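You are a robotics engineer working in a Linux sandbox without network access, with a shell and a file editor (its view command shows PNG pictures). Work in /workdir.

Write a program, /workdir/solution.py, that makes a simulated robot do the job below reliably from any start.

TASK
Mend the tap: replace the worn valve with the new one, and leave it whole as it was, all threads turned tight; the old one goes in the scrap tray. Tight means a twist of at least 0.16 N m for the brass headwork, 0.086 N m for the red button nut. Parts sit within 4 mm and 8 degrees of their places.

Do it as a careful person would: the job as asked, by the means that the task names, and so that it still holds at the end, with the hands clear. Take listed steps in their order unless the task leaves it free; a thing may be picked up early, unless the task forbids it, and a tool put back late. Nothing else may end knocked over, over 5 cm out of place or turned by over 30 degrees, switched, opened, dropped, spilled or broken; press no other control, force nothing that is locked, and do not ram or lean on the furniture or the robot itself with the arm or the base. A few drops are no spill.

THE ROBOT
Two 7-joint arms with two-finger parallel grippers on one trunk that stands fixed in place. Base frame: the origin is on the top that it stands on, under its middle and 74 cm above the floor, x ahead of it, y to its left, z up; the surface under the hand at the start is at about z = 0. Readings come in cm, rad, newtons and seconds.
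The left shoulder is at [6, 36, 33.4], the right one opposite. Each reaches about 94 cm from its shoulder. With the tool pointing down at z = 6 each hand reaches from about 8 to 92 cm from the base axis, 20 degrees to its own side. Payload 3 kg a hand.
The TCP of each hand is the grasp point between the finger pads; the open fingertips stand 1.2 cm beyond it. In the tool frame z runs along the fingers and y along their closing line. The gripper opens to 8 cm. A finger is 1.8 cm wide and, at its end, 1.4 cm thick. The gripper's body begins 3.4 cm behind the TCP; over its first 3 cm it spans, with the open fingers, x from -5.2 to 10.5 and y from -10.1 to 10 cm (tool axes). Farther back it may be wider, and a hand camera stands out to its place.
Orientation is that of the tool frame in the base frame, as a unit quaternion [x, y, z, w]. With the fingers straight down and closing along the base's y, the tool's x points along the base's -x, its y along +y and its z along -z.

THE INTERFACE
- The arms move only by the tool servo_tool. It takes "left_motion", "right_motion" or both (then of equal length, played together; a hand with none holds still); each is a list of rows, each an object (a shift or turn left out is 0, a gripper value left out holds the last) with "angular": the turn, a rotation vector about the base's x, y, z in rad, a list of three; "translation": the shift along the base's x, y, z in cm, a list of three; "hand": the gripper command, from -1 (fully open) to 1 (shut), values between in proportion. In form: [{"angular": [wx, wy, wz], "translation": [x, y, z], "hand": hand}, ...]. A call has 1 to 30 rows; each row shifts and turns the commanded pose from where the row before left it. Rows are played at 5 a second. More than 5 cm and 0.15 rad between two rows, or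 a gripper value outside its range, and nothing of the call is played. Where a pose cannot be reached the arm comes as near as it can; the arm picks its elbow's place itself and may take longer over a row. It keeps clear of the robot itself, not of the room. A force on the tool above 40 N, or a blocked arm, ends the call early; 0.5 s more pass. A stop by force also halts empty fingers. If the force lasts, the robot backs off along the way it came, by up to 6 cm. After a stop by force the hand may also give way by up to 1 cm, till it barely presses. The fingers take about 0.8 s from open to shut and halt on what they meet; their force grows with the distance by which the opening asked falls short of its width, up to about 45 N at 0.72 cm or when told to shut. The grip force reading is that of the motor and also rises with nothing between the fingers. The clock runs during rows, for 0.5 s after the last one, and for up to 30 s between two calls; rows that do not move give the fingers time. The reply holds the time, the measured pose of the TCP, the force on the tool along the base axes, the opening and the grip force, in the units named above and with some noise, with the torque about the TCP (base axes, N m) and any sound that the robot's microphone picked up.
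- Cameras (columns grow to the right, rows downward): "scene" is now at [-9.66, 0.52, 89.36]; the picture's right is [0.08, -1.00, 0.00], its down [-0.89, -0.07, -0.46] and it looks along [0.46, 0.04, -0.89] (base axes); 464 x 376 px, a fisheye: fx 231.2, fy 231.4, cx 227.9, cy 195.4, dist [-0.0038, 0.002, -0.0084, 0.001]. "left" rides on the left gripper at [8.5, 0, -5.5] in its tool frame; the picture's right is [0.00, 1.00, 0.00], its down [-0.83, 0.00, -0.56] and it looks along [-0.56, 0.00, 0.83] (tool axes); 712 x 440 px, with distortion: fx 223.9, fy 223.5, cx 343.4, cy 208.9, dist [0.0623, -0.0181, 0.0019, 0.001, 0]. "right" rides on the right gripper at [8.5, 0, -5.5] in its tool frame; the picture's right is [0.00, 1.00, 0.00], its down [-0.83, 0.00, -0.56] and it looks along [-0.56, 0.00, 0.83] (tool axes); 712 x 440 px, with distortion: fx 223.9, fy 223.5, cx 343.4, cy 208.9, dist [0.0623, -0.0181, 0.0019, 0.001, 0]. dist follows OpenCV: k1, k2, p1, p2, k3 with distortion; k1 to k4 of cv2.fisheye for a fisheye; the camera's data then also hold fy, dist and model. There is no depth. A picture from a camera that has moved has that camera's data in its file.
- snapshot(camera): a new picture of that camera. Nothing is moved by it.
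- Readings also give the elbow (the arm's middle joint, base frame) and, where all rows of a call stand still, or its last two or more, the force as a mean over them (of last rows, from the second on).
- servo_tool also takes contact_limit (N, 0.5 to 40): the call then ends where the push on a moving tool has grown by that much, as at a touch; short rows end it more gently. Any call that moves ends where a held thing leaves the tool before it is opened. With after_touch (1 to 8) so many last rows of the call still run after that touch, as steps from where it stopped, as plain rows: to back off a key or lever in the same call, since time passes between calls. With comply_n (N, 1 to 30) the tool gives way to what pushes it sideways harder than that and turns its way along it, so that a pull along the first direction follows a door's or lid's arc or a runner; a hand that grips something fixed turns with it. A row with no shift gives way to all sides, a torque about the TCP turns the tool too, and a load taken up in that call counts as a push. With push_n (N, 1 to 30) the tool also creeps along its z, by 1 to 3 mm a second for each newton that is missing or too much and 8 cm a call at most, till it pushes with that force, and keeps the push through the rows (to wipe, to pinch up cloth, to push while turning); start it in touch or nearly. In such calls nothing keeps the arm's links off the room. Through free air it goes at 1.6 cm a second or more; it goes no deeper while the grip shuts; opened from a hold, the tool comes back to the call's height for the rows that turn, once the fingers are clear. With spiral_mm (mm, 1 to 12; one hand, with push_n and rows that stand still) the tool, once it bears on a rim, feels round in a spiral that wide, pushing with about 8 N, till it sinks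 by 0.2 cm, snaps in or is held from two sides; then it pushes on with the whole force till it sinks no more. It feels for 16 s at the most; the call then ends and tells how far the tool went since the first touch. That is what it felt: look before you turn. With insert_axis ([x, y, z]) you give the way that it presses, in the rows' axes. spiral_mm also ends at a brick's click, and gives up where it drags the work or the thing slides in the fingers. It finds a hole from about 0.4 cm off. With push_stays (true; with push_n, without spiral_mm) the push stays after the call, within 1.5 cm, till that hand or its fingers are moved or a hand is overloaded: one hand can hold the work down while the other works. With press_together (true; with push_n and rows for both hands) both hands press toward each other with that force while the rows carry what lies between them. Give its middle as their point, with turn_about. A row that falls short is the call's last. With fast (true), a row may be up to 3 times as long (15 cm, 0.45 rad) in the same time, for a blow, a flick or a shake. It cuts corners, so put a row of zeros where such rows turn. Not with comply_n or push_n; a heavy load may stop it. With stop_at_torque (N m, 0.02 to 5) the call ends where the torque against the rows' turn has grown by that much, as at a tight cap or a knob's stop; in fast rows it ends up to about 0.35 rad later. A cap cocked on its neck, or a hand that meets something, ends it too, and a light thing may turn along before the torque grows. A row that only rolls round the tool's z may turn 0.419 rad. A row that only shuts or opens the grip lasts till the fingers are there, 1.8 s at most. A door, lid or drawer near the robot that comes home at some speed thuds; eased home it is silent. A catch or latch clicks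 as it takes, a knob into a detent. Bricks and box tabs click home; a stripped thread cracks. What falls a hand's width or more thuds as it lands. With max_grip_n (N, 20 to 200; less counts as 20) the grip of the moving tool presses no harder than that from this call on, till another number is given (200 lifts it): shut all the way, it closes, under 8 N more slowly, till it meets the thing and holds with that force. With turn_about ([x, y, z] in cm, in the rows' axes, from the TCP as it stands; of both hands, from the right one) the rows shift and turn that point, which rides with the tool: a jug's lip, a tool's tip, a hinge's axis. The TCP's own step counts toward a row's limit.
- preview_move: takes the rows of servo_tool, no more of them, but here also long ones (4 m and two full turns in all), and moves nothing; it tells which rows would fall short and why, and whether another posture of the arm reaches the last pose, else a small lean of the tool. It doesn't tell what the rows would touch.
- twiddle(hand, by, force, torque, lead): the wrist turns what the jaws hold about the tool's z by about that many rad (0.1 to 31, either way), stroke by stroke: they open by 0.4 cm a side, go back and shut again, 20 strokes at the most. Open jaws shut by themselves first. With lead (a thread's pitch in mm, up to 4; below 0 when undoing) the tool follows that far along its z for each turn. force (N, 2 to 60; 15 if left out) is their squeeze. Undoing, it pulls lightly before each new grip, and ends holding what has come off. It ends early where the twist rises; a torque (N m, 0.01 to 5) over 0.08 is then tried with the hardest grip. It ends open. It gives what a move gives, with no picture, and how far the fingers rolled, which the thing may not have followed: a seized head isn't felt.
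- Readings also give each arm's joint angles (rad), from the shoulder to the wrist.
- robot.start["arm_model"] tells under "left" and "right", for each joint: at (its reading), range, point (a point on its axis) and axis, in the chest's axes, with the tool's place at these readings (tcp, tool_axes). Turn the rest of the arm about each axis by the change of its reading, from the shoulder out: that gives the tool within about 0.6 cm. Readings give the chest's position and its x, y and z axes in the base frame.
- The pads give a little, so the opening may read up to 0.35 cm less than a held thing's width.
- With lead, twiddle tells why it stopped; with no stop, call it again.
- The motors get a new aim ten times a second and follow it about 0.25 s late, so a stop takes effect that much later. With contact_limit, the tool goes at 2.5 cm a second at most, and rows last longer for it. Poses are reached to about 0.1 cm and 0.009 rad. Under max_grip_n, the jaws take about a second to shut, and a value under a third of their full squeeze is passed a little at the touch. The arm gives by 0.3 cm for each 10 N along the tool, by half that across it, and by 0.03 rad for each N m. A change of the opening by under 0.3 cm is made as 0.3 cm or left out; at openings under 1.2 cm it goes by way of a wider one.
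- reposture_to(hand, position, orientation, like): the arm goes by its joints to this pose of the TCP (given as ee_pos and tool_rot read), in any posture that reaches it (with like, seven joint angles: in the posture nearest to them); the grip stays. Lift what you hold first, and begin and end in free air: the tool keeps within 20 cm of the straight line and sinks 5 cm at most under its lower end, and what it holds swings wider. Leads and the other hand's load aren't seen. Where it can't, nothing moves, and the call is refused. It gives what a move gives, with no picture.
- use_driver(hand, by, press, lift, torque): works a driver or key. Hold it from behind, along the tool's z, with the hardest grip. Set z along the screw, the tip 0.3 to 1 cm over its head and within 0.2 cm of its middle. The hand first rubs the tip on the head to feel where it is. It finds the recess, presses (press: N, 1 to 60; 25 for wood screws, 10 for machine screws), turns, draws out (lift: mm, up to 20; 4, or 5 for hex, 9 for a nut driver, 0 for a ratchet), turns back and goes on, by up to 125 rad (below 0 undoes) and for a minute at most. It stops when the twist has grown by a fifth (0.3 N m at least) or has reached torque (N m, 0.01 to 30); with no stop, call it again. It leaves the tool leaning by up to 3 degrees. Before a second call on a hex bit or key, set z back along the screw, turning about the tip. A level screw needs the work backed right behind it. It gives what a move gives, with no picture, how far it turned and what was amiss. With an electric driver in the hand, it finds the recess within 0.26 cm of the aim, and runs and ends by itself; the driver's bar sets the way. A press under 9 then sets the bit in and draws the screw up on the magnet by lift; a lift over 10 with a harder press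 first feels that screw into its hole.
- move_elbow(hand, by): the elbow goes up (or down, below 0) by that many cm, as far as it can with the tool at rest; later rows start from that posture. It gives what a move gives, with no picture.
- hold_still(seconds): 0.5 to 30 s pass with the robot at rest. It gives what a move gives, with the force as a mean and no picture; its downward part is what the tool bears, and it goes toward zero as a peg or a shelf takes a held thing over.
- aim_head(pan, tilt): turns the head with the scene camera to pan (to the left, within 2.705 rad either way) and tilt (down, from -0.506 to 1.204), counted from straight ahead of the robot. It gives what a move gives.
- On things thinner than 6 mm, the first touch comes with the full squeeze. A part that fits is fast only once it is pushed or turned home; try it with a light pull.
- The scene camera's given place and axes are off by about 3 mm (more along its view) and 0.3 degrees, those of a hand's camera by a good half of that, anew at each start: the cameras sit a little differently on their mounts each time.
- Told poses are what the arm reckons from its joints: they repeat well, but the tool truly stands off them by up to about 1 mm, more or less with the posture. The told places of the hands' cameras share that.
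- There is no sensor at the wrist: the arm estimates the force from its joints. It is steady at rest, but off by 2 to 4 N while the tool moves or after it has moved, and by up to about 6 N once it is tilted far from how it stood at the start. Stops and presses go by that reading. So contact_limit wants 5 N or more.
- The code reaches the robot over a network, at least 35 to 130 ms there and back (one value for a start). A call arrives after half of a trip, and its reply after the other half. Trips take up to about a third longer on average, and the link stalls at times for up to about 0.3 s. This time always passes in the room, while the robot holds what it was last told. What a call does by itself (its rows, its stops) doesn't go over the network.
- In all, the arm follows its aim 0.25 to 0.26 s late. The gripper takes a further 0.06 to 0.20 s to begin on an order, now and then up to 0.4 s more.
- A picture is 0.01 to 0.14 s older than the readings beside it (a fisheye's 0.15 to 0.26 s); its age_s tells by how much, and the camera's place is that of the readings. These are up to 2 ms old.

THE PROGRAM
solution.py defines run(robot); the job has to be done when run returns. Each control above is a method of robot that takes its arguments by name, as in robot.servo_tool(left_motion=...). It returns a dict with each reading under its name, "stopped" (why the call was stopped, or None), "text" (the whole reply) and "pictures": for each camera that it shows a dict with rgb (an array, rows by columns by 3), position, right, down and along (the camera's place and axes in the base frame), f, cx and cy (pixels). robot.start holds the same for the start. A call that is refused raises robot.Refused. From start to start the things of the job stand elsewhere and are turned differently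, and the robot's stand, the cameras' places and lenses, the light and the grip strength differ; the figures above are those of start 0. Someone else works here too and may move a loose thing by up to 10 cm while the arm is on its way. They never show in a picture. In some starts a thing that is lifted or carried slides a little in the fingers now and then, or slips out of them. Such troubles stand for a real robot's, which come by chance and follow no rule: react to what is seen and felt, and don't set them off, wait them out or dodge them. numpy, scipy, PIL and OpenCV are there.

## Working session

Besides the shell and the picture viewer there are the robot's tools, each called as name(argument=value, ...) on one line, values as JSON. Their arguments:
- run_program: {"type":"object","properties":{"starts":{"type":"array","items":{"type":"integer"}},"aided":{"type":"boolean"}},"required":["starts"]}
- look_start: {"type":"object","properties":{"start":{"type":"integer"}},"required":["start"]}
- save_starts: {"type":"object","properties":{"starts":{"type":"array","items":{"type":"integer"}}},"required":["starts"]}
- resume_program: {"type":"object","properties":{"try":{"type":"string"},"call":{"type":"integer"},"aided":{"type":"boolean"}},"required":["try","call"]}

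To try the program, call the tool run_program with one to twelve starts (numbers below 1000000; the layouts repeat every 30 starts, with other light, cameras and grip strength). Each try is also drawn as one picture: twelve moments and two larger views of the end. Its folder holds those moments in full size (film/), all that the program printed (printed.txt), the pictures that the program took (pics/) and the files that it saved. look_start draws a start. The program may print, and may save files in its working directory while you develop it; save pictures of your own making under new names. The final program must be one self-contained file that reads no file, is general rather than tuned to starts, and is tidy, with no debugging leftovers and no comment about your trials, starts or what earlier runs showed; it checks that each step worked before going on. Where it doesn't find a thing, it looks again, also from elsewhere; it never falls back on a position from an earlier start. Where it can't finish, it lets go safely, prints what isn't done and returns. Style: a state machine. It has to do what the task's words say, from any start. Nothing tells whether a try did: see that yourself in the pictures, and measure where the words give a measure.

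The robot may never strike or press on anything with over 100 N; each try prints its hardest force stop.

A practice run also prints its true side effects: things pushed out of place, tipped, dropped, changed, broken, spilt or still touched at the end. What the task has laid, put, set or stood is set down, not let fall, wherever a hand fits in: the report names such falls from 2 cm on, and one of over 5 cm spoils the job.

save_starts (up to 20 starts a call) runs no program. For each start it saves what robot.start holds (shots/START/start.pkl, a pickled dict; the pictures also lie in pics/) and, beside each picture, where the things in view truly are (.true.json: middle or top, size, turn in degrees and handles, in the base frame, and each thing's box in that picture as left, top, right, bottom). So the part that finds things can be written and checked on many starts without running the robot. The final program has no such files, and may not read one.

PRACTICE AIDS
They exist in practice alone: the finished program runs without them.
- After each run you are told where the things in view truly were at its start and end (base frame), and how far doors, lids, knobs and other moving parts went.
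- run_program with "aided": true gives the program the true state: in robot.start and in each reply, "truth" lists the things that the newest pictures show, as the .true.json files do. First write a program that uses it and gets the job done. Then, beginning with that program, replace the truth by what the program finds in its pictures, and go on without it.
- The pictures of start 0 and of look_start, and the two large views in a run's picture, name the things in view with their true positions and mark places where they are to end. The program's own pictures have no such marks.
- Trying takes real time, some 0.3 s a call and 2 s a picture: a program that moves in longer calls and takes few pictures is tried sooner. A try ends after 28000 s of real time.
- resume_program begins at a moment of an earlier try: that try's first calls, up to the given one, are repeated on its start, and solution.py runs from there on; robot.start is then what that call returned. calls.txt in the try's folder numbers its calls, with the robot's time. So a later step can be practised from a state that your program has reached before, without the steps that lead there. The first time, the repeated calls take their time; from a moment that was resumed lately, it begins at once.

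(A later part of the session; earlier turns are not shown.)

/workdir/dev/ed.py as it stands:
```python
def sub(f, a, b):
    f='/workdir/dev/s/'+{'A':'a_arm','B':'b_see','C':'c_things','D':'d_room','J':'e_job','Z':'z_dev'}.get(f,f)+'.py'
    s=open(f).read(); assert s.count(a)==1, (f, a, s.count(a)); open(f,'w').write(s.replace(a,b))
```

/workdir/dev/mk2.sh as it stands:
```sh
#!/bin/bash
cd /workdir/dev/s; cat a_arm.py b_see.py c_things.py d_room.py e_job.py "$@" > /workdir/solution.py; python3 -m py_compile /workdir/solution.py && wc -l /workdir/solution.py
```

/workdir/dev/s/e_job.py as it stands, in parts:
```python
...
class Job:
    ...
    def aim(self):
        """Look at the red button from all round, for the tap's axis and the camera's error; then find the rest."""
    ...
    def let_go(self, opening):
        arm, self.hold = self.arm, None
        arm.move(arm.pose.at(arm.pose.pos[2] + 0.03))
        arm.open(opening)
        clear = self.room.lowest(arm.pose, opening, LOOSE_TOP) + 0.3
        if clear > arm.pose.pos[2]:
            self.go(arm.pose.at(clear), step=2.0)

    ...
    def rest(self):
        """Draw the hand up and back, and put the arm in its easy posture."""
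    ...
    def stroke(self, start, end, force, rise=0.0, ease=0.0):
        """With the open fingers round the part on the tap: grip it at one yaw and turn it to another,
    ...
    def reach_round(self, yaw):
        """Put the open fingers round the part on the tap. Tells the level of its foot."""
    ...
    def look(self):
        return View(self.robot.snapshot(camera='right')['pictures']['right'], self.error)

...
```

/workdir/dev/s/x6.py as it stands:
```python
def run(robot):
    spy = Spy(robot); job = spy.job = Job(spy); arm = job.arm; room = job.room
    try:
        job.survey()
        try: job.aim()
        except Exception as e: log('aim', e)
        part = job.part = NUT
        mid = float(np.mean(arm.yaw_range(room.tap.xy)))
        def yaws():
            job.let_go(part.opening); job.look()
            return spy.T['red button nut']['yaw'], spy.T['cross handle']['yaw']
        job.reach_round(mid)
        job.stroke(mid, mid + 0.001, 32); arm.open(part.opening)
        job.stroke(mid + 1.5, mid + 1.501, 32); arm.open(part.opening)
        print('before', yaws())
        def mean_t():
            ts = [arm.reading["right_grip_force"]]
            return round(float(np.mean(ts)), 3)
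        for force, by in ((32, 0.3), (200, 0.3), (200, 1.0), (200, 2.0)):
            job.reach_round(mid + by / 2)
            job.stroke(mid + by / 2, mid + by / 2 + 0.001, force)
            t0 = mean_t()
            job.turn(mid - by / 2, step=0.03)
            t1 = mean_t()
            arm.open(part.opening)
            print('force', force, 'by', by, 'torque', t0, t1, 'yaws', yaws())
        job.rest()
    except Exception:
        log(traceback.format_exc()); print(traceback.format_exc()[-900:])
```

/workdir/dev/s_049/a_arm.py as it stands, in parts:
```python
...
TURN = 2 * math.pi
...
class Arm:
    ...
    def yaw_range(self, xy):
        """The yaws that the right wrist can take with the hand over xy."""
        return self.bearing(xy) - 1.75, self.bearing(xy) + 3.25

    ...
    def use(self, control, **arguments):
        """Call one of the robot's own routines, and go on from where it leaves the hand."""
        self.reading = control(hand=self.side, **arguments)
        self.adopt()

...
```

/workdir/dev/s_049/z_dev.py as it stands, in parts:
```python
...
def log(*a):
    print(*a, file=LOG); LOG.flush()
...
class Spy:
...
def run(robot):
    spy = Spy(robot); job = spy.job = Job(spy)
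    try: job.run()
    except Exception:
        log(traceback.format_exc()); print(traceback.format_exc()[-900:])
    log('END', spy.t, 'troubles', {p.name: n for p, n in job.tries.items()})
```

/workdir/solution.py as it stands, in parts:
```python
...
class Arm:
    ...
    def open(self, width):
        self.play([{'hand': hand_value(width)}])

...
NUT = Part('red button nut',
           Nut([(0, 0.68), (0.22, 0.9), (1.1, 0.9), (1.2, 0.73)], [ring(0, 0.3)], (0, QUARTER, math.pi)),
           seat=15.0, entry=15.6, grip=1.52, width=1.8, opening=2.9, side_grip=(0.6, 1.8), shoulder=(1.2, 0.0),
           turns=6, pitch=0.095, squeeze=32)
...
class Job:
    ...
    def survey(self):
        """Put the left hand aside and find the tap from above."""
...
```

View /workdir/runs/049_start145/film.png

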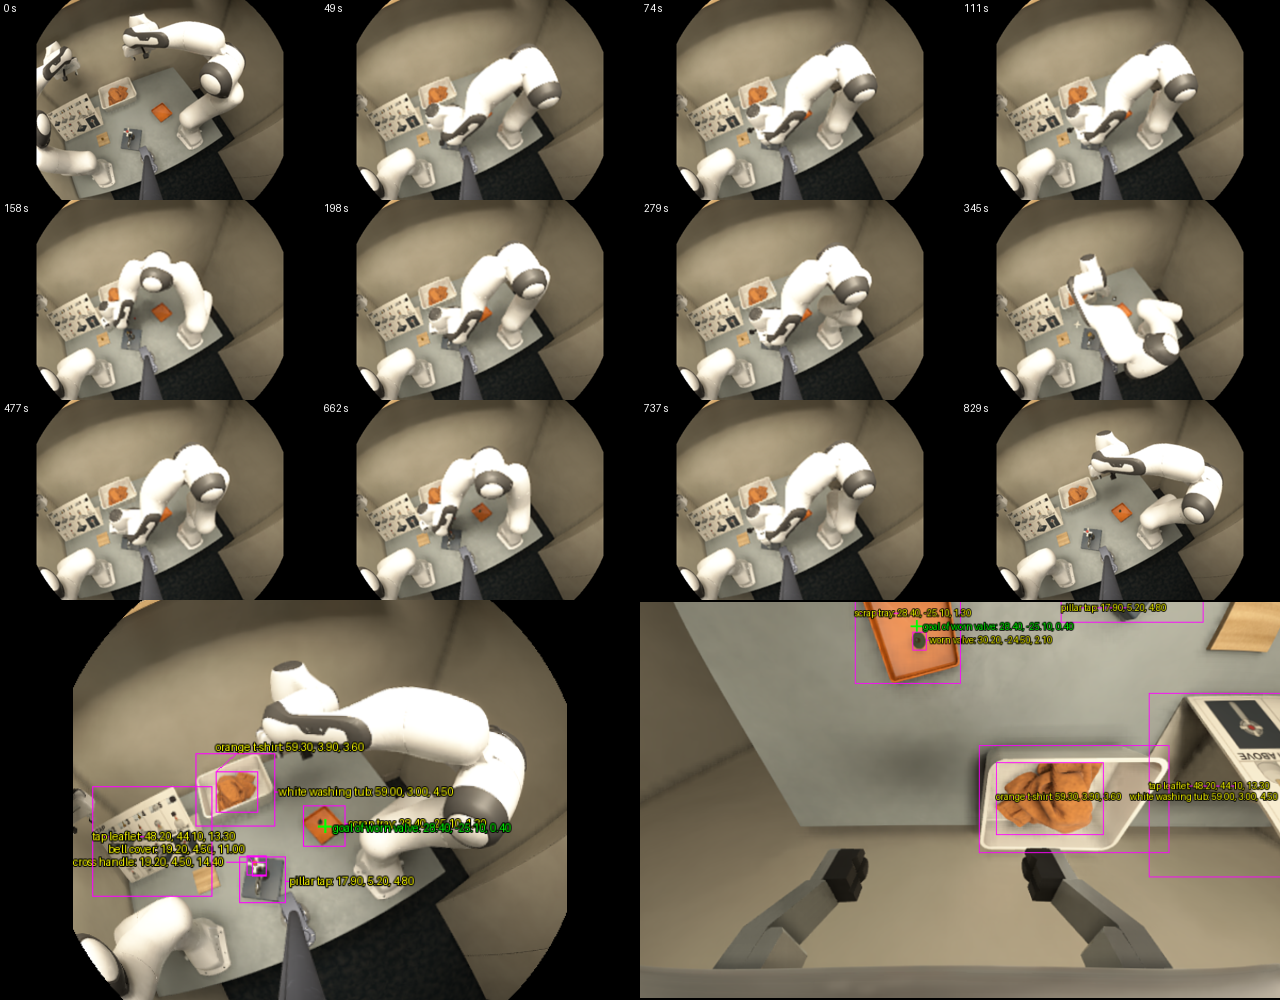

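View /workdir/runs/052_start145/film.png

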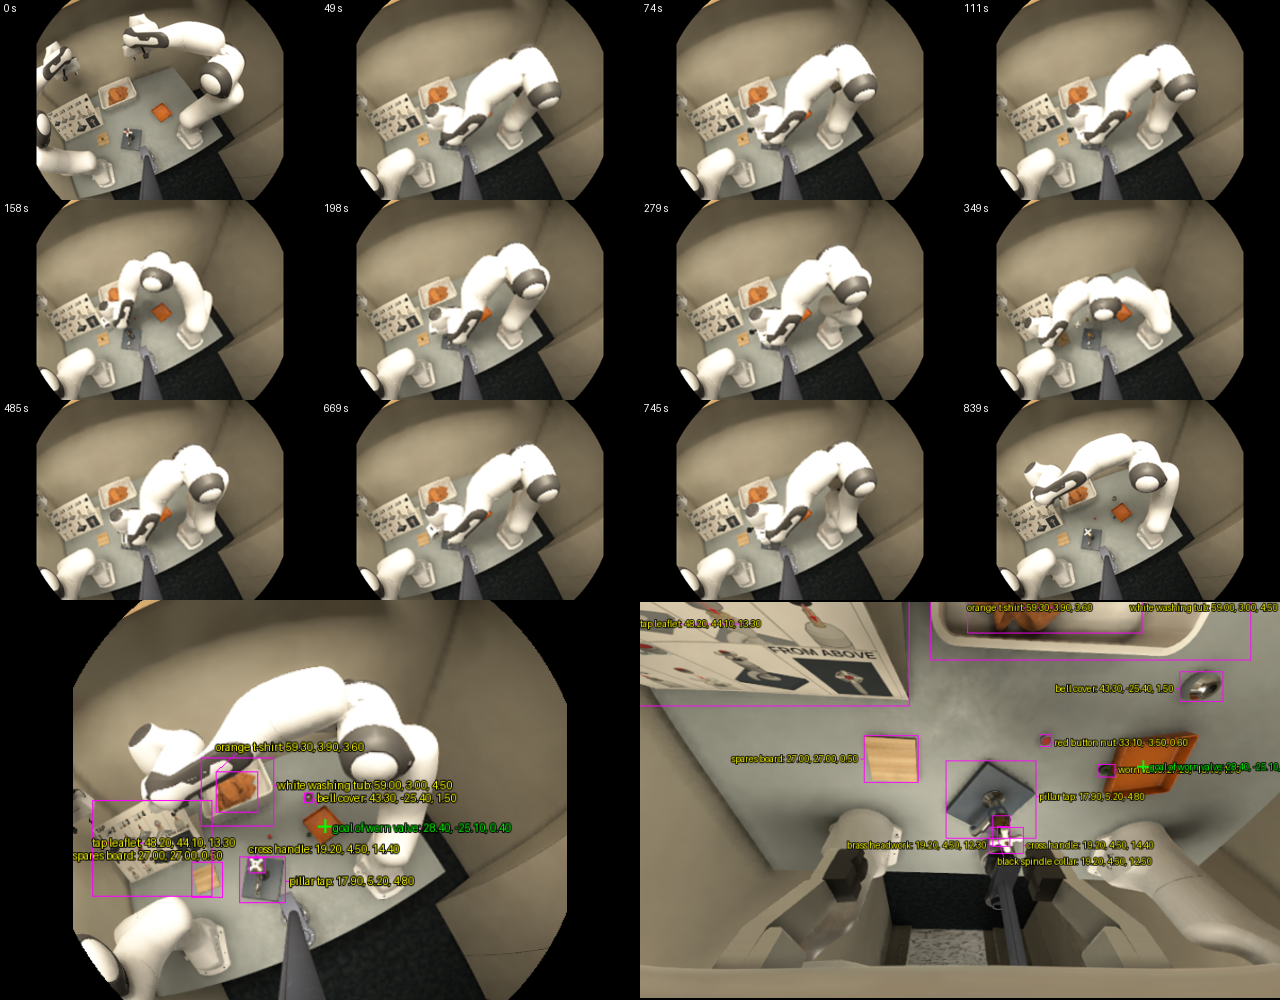

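```bash
cd /workdir && cat runs/049_start145/printed.txt; grep -E "TROUBLE|END" runs/049_start145/log.txt; ls runs/052_start145; wc -l runs/052_start145/calls.txt; sed -n '100p;200p;300p;400p;500p;544p' runs/049_start145/calls.txt; echo; sed -n '100p;200p;300p;400p;500p;544p' runs/052_start145/calls.txt
```

```text
bell cover: it is not between the fingers
bell cover: looking for it
The tap is mended and the worn valve is in the scrap tray.
   TROUBLE in pick : it is not between the fingers
END 828.5 troubles {'red button nut': 1, 'cross handle': 1, 'spindle collar': 1, 'bell cover': 3, 'brass headwork': 1, 'worn valve': 2, 'new valve': 1}
001_survey_nut.pk
002_survey_nut.pk
003_survey_nut.pk
004_survey_nut.pk
005_survey_nut.pk
006_survey_nut.pk
calls.txt
film
film.png
log.txt
pics
printed.txt
solution.py
559 runs/052_start145/calls.txt
100 176.4 s servo_tool
200 331.3 s servo_tool
300 465.1 s servo_tool
400 606.8 s preview_move
500 750.1 s servo_tool
544 828.5 s servo_tool

100 176.4 s servo_tool
200 323.8 s servo_tool
300 461.2 s servo_tool
400 600.8 s preview_move
500 747.7 s servo_tool
544 818.8 s servo_tool
```

```bash
cd /workdir && python3 - <<'EOF'
s=open('dev/s/x6.py').read()
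old=s[s.index("        job.survey()"):s.index("        part = job.part = NUT")]
s=s.replace(old,"        job.run()\n")
open('dev/s/x7.py','w').write(s)
EOF
dev/mk2.sh z_dev.py x7.py; tail -28 solution.py | head -12
```

```text
1693 /workdir/solution.py

def run(robot):
    spy = Spy(robot); job = spy.job = Job(spy); arm = job.arm; room = job.room
    try:
        job.run()
        part = job.part = NUT
        mid = float(np.mean(arm.yaw_range(room.tap.xy)))
        def yaws():
            job.let_go(part.opening); job.look()
            return spy.T['red button nut']['yaw'], spy.T['cross handle']['yaw']
        job.reach_round(mid)
        job.stroke(mid, mid + 0.001, 32); arm.open(part.opening)
```

run_program(starts=[145], aided=true)

```text
start 145: the program ran to its end; ended at 896 s after 611 calls; force stops 0; side effects: none; picture: runs/053_start145/film.png
truly, at the start (base frame, cm): pillar tap middle [17.9, 5.2, 4.8], turned -120.0 degrees; bell cover middle [19.2, 4.5, 11.0], turned -120.0 degrees; cross handle middle [19.2, 4.5, 14.4], turned -120.0 degrees; scrap top [28.4, -25.1, 0.4], turned -77.0 degrees; tap leaflet middle [48.2, 44.1, 13.3], turned -89.0 degrees
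truly, at the end (base frame, cm): pillar tap middle [17.9, 5.2, 4.8], turned -120.0 degrees; bell cover middle [19.3, 4.4, 11.0], turned -149.0 degrees; black spindle collar middle [19.2, 4.5, 13.1], turned -149.0 degrees; cross handle middle [19.2, 4.5, 14.4], turned -122.0 degrees; red button nut middle [19.2, 4.5, 15.6], turned -52.0 degrees; worn valve middle [30.0, -24.5, 2.1], turned -150.0 degrees; scrap top [28.4, -25.1, 0.4], turned -77.0 degrees; scrap tray middle [28.4, -25.1, 1.3], turned -77.0 degrees; orange t-shirt middle [59.3, 3.9, 3.6], its own corners (two of the hem, then the upper outer ends) [[51.4, 3.5, 0.5], [58.6, 4.3, 0.5], [64.2, -5.9, 0.5], [53.8, 11.6, 0.5]], the middle of its top edge [67.7, 1.6, 0.9], 21% lying open; white washing tub middle [59.0, 3.0, 4.5], turned -90.0 degrees; tap leaflet middle [48.2, 44.1, 13.3], turned -89.0 degrees
The tap is mended and the worn valve is in the scrap tray.
before (-8.0, -120.0)
force 32 by 0.3 torque 26.4 26.8 yaws (-9.0, -120.0)
force 200 by 0.3 torque 44.1 43.7 yaws (-17.0, -121.0)
force 200 by 1.0 torque 43.8 43.6 yaws (-32.0, -121.0)
force 200 by 2.0 torque 43.7 43.8 yaws (-52.0, -122.0)
```

```bash
cd /workdir && for r in 053_start145 049_start148; do grep -E "contact" runs/$r/log.txt | grep -v "^      \." | tail -1; done; grep -n "TIGHTEN_NUT" -A26 runs/053_start145/log.txt | cut -c1-200 | head -34; grep -n "HEADWORK = " -A4 dev/s/c_things.py; grep -n "squeeze" dev/s/*.py | grep -v x[0-9].py | cut -c1-150
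```

```text
   contact [19.2, 4.5, 16.1] yaw -51.0 tilt 0 wanted 60 axis [19.19, 4.46]
   contact [23.8, 21.7, 16.1] yaw 51.0 tilt 0 wanted 21 axis [23.82, 21.63]
613: 746.0 TIGHTEN_NUT red button nut previews 44 cpu 36
614-      .  746.8 servo 1   [19.13, 4.43, 18.58] F [1.7, 1.1, 0.5] T -0.09 w 2.92 q [0.6, -0.1, 0.7, 2.6, 0.2, 0.6, -0.6] 
615-      .  748.0 servo 3   [19.14, 4.45, 18.53] F [1.3, -0.2, 0.7] T 0.0 w 2.92 q [0.6, -0.1, 0.6, 2.6, 0.1, 0.6, -0.8] 
616-      .  749.5 servo 1 [1.0]  [19.13, 4.47, 18.5] F [1.4, -0.3, 0.9] T 0.02 w 0.0 q [0.6, -0.1, 0.6, 2.6, 0.1, 0.6, -0.8] 
617-      .  750.5 servo 2  {'contact_limit': 7} [19.14, 4.46, 18.02] F [1.3, -0.2, 2.3] T 0.07 w 0.0 q [0.6, -0.1, 0.6, 2.6, 0.1, 0.6, -0.8] 
618-      .  752.3 servo 8  {'contact_limit': 6} [19.16, 4.48, 17.47] F [1.9, 0.2, 3.1] T 0.08 w 0.0 q [0.6, -0.1, 0.6, 2.6, 0.1, 0.6, -0.8] stopped in row 6 (right hand): the force on the tool change
619-   feel foot-seat -0.01
620-      .  753.0 servo 1   [19.13, 4.49, 17.67] F [1.6, 1.0, 1.3] T 0.02 w 0.0 q [0.6, -0.1, 0.6, 2.6, 0.1, 0.6, -0.8] 
621-      .  754.2 servo 1 [0.275]  [19.13, 4.5, 17.65] F [1.5, 1.0, 1.4] T 0.03 w 2.9 q [0.6, -0.1, 0.6, 2.6, 0.1, 0.6, -0.8] 
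622-      .  755.4 servo 3  {'contact_limit': 9} [19.15, 4.5, 16.55] F [3.1, 0.2, 3.3] T -0.01 w 2.9 q [0.6, -0.1, 0.6, 2.6, 0.1, 0.6, -0.8] 
623-      .  767.0 twidd 0  {'hand': 'right', 'by': 12.566370614359172, 'force': 32, 'torque': 0.129} [19.16, 4.51, 16.51] F [2.1, 0.5, 1.3] T -0.13 w 2.9 q [0.6, -0.1, 0.6, 2.6, 0.1, 0.6, -0.8] the t
624-      .  767.8 servo 1 [0.275]  [19.16, 4.51, 16.51] F [2.1, 0.2, 1.2] T -0.12 w 2.9 q [0.6, -0.1, 0.6, 2.6, 0.1, 0.6, -0.8] 
625-      .  768.6 servo 1   [19.16, 4.51, 16.51] F [2.3, 0.1, 1.1] T -0.11 w 2.9 q [0.6, -0.1, 0.6, 2.6, 0.1, 0.6, -0.8] 
626-      .  770.0 servo 1 [1.0] {'max_grip_n': 32} [19.2, 4.45, 16.5] F [1.1, -0.3, 1.2] T -0.15 w 1.79 q [0.6, -0.1, 0.6, 2.6, 0.1, 0.6, -0.8] 
627-      .  772.1 servo 8   [19.21, 4.49, 16.5] F [0.8, -0.1, 1.7] T 0.1 w 1.82 q [0.6, -0.1, 0.7, 2.6, 0.1, 0.6, -0.0] 
628-      centre [19.19, 4.46] [0.06, -0.08]
629-      .  772.9 servo 1   [19.21, 4.49, 16.5] F [1.0, 0.2, 1.8] T 0.04 w 1.81 q [0.6, -0.1, 0.7, 2.6, 0.1, 0.6, -0.0] 
630-      .  773.9 servo 1 [0.275]  [19.21, 4.48, 16.6] F [1.0, -0.6, 1.1] T -0.06 w 2.92 q [0.6, -0.1, 0.7, 2.6, 0.1, 0.6, -0.0] 
631-      .  774.6 servo 1   [19.18, 4.44, 17.75] F [1.5, -0.1, 1.1] T -0.01 w 2.92 q [0.6, -0.1, 0.7, 2.6, 0.1, 0.6, -0.0] 
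632- 774.6 CHECK red button nut previews 44 cpu 36
633-      .  775.4 servo 1   [19.18, 4.41, 18.53] F [2.6, -0.4, 0.8] T -0.03 w 2.92 q [0.6, -0.1, 0.7, 2.6, 0.2, 0.6, -0.1] 
634-      .  776.2 servo 1   [19.18, 4.41, 18.51] F [2.6, -0.4, 0.8] T 0.0 w 2.92 q [0.6, -0.1, 0.7, 2.6, 0.2, 0.6, -0.1] 
635-      .  777.9 servo 1 [1.0]  [19.18, 4.41, 18.5] F [2.6, -0.1, 0.9] T -0.02 w 0.06 q [0.6, -0.1, 0.7, 2.6, 0.2, 0.6, -0.1] 
636-      .  778.9 servo 2  {'contact_limit': 7} [19.21, 4.44, 17.98] F [2.1, -0.6, 1.8] T 0.03 w 0.06 q [0.6, -0.1, 0.7, 2.6, 0.1, 0.6, -0.0] 
637-      .  780.6 servo 8  {'contact_limit': 6} [19.21, 4.48, 17.45] F [1.9, 0.0, 4.6] T -0.16 w 0.06 q [0.6, -0.1, 0.7, 2.6, 0.1, 0.6, -0.0] stopped in row 6 (right hand): the force on the tool chan
638-   feel foot-seat -0.03
639-      .  781.4 servo 1   [19.2, 4.46, 18.3] F [1.0, 0.0, 0.7] T -0.18 w 0.06 q [0.6, -0.1, 0.7, 2.6, 0.1, 0.6, -0.1] 
135:HEADWORK = Part('brass headwork',
136-                Solid([(0, 1.1), (0.6, 1.1), (0.6, 1.3, 6), (2.2, 1.3, 6), (2.2, 0.87), (2.8, 0.87), (2.8, 0.52), (4.8, 0.52),
137-                       (4.8, 0.32, 4), (6.05, 0.32, 4), (6.05, 0.22), (6.7, 0.22)], (), (0, QUARTER, 1.8), math.pi, (TURN / 6, TURN / 3)),
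138-                seat=8.9, entry=11.4, grip=3.6, width=1.75, opening=3.5, side_grip=(4.45, 1.0), shoulder=(2.2, 2.2),
139-                turns=3, pitch=0.2, squeeze=200)
dev/s/c_things.py:111:    squeeze: float = 0.0    # the grip to screw it in with, in N: the fingers slip well above the twist called for
dev/s/c_things.py:125:           turns=6, pitch=0.095, squeeze=32)
dev/s/c_things.py:139:                turns=3, pitch=0.2, squeeze=200)
dev/s/e_job.py:271:        arm.shut(part.squeeze)
dev/s/e_job.py:279:            self.stroke(high, high - angle, part.squeeze, rise=-part.pitch * angle / TURN)
dev/s/e_job.py:290:            self.stroke(middle + 0.8, middle - 0.8, part.squeeze, ease=1.6)
dev/s/e_job.py:305:        arm.use(self.robot.twiddle, by=2 * TURN, force=part.squeeze, torque=1.5 * NUT_TWIST)
dev/s/e_job.py:309:        self.stroke(middle, middle - 0.8, part.squeeze, ease=0.8)
```

```bash
cd /workdir && cat > dev/s/x8.py <<'EOF'


def run(robot):
    spy = Spy(robot); job = spy.job = Job(spy); arm = job.arm; room = job.room
    try:
        job.survey(); job.aim()
        part = job.part = NUT
        mid = float(np.mean(arm.yaw_range(room.tap.xy)))
        def yaws():
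            job.let_go(part.opening); job.look()
            return np.array([spy.T['red button nut']['yaw'], spy.T['cross handle']['yaw']])
        def rel(): return [int(v) for v in (yaws() - y0 + 180) % 360 - 180]
        job.reach_round(mid)
        job.stroke(mid, mid + 0.001, 32); arm.open(part.opening)
        job.stroke(mid + 1.5, mid + 1.501, 32); arm.open(part.opening)
        y0 = yaws()
        for force, by in ((32, 0.8), (40, 1.6), (200, 1.6), (40, 3.0), (32, 0.8), (40, 1.6), (200, 1.6), (40, 3.0)):
            job.reach_round(mid - 1.1); job.stroke(mid - 1.1, mid + 1.1, 200, ease=0.6); arm.open(part.opening)
            a = rel()
            job.reach_round(mid)
            arm.use(spy.twiddle, by=2 * TURN, force=32, torque=0.129); why = 'twist' in (arm.reading['stopped'] or '')
            arm.open(part.opening)
            b = rel()
            job.reach_round(mid + by / 2); job.stroke(mid + by / 2, mid - by / 2, force, ease=by)
            g = arm.reading['right_grip_force']; heard = [l for l in arm.reading['text'].split('\n') if 'heard' in l or 'sound' in l]
            arm.open(part.opening)
            print(force, by, 'g', g, 'loose', a[0], 'twiddle', why, b[0], 'firm', rel(), heard)
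        job.rest()
    except Exception:
        log(traceback.format_exc()); print(traceback.format_exc()[-900:])
EOF
dev/mk2.sh z_dev.py x8.py
```

```text
1694 /workdir/solution.py
```

run_program(starts=[145,148,7,5], aided=true)

```text
start 145: the program ran to its end; ended at 557 s after 388 calls; force stops 0; side effects: none; picture: runs/054_start145/film.png
truly, at the start (base frame, cm): pillar tap middle [17.9, 5.2, 4.8], turned -120.0 degrees; bell cover middle [19.2, 4.5, 11.0], turned -120.0 degrees; cross handle middle [19.2, 4.5, 14.4], turned -120.0 degrees; scrap top [28.4, -25.1, 0.4], turned -77.0 degrees; tap leaflet middle [48.2, 44.1, 13.3], turned -89.0 degrees
truly, at the end (base frame, cm): pillar tap middle [17.9, 5.2, 4.8], turned -120.0 degrees; new valve middle [27.0, 27.0, 2.6], turned -90.0 degrees; bell cover middle [19.2, 4.5, 11.0], turned -120.0 degrees; black spindle collar middle [19.2, 4.5, 13.1], turned -120.0 degrees; cross handle middle [19.2, 4.4, 14.4], turned -121.0 degrees; red button nut middle [19.2, 4.5, 15.6], turned -158.0 degrees; scrap top [28.4, -25.1, 0.4], turned -77.0 degrees; scrap tray middle [28.4, -25.1, 1.3], turned -77.0 degrees; orange t-shirt middle [59.3, 3.9, 3.6], its own corners (two of the hem, then the upper outer ends) [[51.4, 3.5, 0.5], [58.6, 4.3, 0.5], [64.2, -5.9, 0.5], [53.8, 11.6, 0.5]], the middle of its top edge [67.7, 1.6, 0.9], 21% lying open; white washing tub middle [59.0, 3.0, 4.5], turned -90.0 degrees; tap leaflet middle [48.2, 44.1, 13.3], turned -89.0 degrees
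32 0.8 g 25.6 loose 126 twiddle True -5 firm [-13, 0] []
40 1.6 g 44.7 loose 103 twiddle True -10 firm [-34, 0] []
200 1.6 g 44.6 loose 92 twiddle True -10 firm [-31, 0] []
40 3.0 g 44.5 loose 96 twiddle True -5 firm [-38, -1] []
32 0.8 g 25.8 loose 63 twiddle True -22 firm [-26, 9] []
40 1.6 g 44.1 loose 100 twiddle True 2 firm [-31, -1] []
200 1.6 g 44.4 loose 95 twiddle True -7 firm [-31, -1] []
40 3.0 g 44.3 loose 95 twiddle True -6 firm [-38, -1] []

start 148: the program ran to its end; ended at 558 s after 390 calls; force stops 0; side effects: none; picture: runs/054_start148/film.png
truly, at the start (base frame, cm): pillar tap middle [22.4, 21.1, 4.8], turned -69.0 degrees; new valve middle [32.0, 37.0, 2.6], turned -90.0 degrees; bell cover middle [23.8, 21.7, 11.0], turned -69.0 degrees; black spindle collar middle [23.8, 21.7, 13.1], turned -69.0 degrees; cross handle middle [23.8, 21.7, 14.4], turned -69.0 degrees; red button nut middle [23.8, 21.7, 15.6], turned -69.0 degrees; scrap top [33.0, -18.7, 0.4], turned -104.0 degrees; tap leaflet middle [54.2, 52.2, 13.3], turned -94.0 degrees; spares board middle [32.0, 37.0, 0.5], turned -90.0 degrees; orange t-shirt middle [64.3, 13.9, 3.6], its own corners (two of the hem, then the upper outer ends) [[56.4, 13.5, 0.5], [63.6, 14.3, 0.5], [69.2, 4.1, 0.5], [58.8, 21.6, 0.5]], the middle of its top edge [72.7, 11.6, 0.9], 21% lying open; white washing tub middle [64.0, 13.0, 4.5], turned -90.0 degrees
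truly, at the end (base frame, cm): pillar tap middle [22.4, 21.1, 4.8], turned -69.0 degrees; new valve middle [32.0, 37.0, 2.6], turned -90.0 degrees; bell cover middle [23.8, 21.7, 11.0], turned -69.0 degrees; black spindle collar middle [23.8, 21.7, 13.1], turned -69.0 degrees; cross handle middle [23.8, 21.7, 14.4], turned -69.0 degrees; red button nut middle [23.8, 21.7, 15.6], turned -96.0 degrees; scrap top [33.0, -18.7, 0.4], turned -104.0 degrees; scrap tray middle [33.0, -18.7, 1.3], turned -104.0 degrees; tap leaflet middle [54.2, 52.2, 13.3], turned -94.0 degrees; white washing tub middle [64.0, 13.0, 4.5], turned -90.0 degrees; orange t-shirt middle [64.3, 13.9, 3.6], its own corners (two of the hem, then the upper outer ends) [[56.4, 13.5, 0.5], [63.6, 14.3, 0.5], [69.2, 4.1, 0.5], [58.8, 21.6, 0.5]], the middle of its top edge [72.7, 11.6, 0.9], 21% lying open
32 0.8 g 29.1 loose 125 twiddle True -5 firm [-18, 0] []
40 1.6 g 40.3 loose 108 twiddle True -4 firm [-30, 0] []
200 1.6 g 51.4 loose 84 twiddle True 0 firm [-42, 0] []
40 3.0 g 40.5 loose 84 twiddle True -26 firm [-46, 0] []
32 0.8 g 30.6 loose 80 twiddle True 1 firm [-17, 1] []
40 1.6 g 38.1 loose 109 twiddle True -3 firm [-29, 0] []
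200 1.6 g 50.5 loose 84 twiddle True -3 firm [-41, 0] []
40 3.0 g 35.2 loose 84 twiddle True -1 firm [-27, 0] []

start 7: the program ran to its end; ended at 549 s after 389 calls; force stops 0; side effects: none; picture: runs/054_start7/film.png
truly, at the start (base frame, cm): pillar tap middle [21.9, 17.0, 4.8], turned -138.0 degrees; new valve middle [22.4, 36.5, 2.6], turned -86.0 degrees; bell cover middle [22.9, 15.9, 11.0], turned -138.0 degrees; cross handle middle [22.9, 15.9, 14.4], turned -138.0 degrees; scrap top [24.3, -15.3, 0.4], turned -73.0 degrees; tap leaflet middle [42.1, 54.0, 13.3], turned -90.0 degrees; orange t-shirt middle [54.3, 13.9, 3.6], its own corners (two of the hem, then the upper outer ends) [[46.4, 13.5, 0.5], [53.6, 14.3, 0.5], [59.2, 4.1, 0.5], [48.8, 21.6, 0.5]], the middle of its top edge [62.7, 11.6, 0.9], 21% lying open; white washing tub middle [54.0, 13.0, 4.5], turned -90.0 degrees; spares board middle [22.4, 36.5, 0.5], turned -86.0 degrees
truly, at the end (base frame, cm): pillar tap middle [21.9, 17.0, 4.8], turned -138.0 degrees; new valve middle [22.4, 36.5, 2.6], turned -86.0 degrees; bell cover middle [23.0, 15.8, 11.0], turned -138.0 degrees; black spindle collar middle [23.0, 15.8, 13.1], turned -138.0 degrees; cross handle middle [22.9, 15.9, 14.4], turned -138.0 degrees; red button nut middle [22.9, 15.9, 15.6], turned 164.0 degrees; scrap top [24.3, -15.3, 0.4], turned -73.0 degrees; scrap tray middle [24.3, -15.3, 1.3], turned -73.0 degrees; tap leaflet middle [42.1, 54.0, 13.3], turned -90.0 degrees; white washing tub middle [54.0, 13.0, 4.5], turned -90.0 degrees; orange t-shirt middle [54.3, 13.9, 3.6], its own corners (two of the hem, then the upper outer ends) [[46.4, 13.5, 0.5], [53.6, 14.3, 0.5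], [59.2, 4.1, 0.5], [48.8, 21.6, 0.5]], the middle of its top edge [62.7, 11.6, 0.9], 21% lying open
32 0.8 g 31.7 loose 124 twiddle True -10 firm [-21, 0] []
40 1.6 g 40.6 loose 105 twiddle True -7 firm [-33, 0] []
200 1.6 g 40.1 loose 81 twiddle True -22 firm [-48, 0] []
40 3.0 g 40.4 loose 79 twiddle True -32 firm [-55, 0] []
32 0.8 g 29.8 loose 42 twiddle True -34 firm [-47, 8] []
40 1.6 g 40.6 loose 79 twiddle True -41 firm [-56, 0] []
200 1.6 g 40.1 loose 33 twiddle True -48 firm [-56, 0] []
40 3.0 g 40.3 loose 32 twiddle True -47 firm [-58, 0] []

start 5: the program ran to its end; ended at 591 s after 388 calls; force stops 0; side effects: none; picture: runs/054_start5/film.png
truly, at the start (base frame, cm): pillar tap middle [22.3, 16.1, 4.8], turned -70.0 degrees; new valve middle [22.0, 37.0, 2.6], turned -90.0 degrees; bell cover middle [23.7, 16.6, 11.0], turned -70.0 degrees; cross handle middle [23.7, 16.6, 14.4], turned -70.0 degrees; scrap top [26.4, -18.3, 0.4], turned -87.0 degrees; orange t-shirt middle [54.3, 13.9, 3.6], its own corners (two of the hem, then the upper outer ends) [[46.4, 13.5, 0.5], [53.6, 14.3, 0.5], [59.2, 4.1, 0.5], [48.8, 21.6, 0.5]], the middle of its top edge [62.7, 11.6, 0.9], 21% lying open; white washing tub middle [54.0, 13.0, 4.5], turned -90.0 degrees; tap leaflet middle [43.4, 51.0, 13.3], turned -89.0 degrees
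truly, at the end (base frame, cm): pillar tap middle [22.3, 16.1, 4.8], turned -70.0 degrees; new valve middle [22.0, 37.0, 2.6], turned -90.0 degrees; bell cover middle [23.7, 16.6, 11.0], turned -70.0 degrees; black spindle collar middle [23.7, 16.6, 13.1], turned -70.0 degrees; cross handle middle [23.7, 16.6, 14.4], turned -70.0 degrees; red button nut middle [23.7, 16.6, 15.6], turned -125.0 degrees; scrap top [26.4, -18.3, 0.4], turned -87.0 degrees; scrap tray middle [26.4, -18.3, 1.3], turned -87.0 degrees; tap leaflet middle [43.4, 51.0, 13.3], turned -89.0 degrees; white washing tub middle [54.0, 13.0, 4.5], turned -90.0 degrees; orange t-shirt middle [54.3, 13.9, 3.6], its own corners (two of the hem, then the upper outer ends) [[46.4, 13.5, 0.5], [53.6, 14.3, 0.5], [59.2, 4.1, 0.5], [48.8, 21.6, 0.5]], the middle of its top edge [62.7, 11.6, 0.9], 21% lying open
32 0.8 g 29.5 loose 124 twiddle True -2 firm [-19, 0] []
40 1.6 g 37.7 loose 107 twiddle True -9 firm [-28, 0] []
200 1.6 g 49.6 loose 84 twiddle True -5 firm [-42, 0] []
40 3.0 g 36.6 loose 84 twiddle True -4 firm [-30, 0] []
32 0.8 g 31.7 loose 83 twiddle True -2 firm [-19, 3] []
40 1.6 g 39.8 loose 107 twiddle True -6 firm [-31, 0] []
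200 1.6 g 50.2 loose 83 twiddle True -15 firm [-54, 0] []
40 3.0 g 40.2 loose 49 twiddle True -36 firm [-55, 0] []
```

```bash
cd /workdir && python3 - <<'EOF'
exec(open('/workdir/dev/ed.py').read())
sub('C', "turns=6, pitch=0.095, squeeze=32)", "turns=6, pitch=0.095, squeeze=40)")
sub('J', "self.stroke(middle, middle - 0.8, part.squeeze, ease=0.8)", "self.stroke(middle + 0.8, middle - 0.8, part.squeeze, ease=1.6)")
EOF
dev/mk2.sh && diff solution.py dev/clean_050.py; cp solution.py dev/clean_055.py; cp -r dev/s dev/s_055
```

```text
1583 /workdir/solution.py
477c477
<            turns=6, pitch=0.095, squeeze=40)
---
>            turns=6, pitch=0.095, squeeze=32)
1079c1079
<         self.stroke(middle + 0.8, middle - 0.8, part.squeeze, ease=1.6)
---
>         self.stroke(middle, middle - 0.8, part.squeeze, ease=0.8)
```

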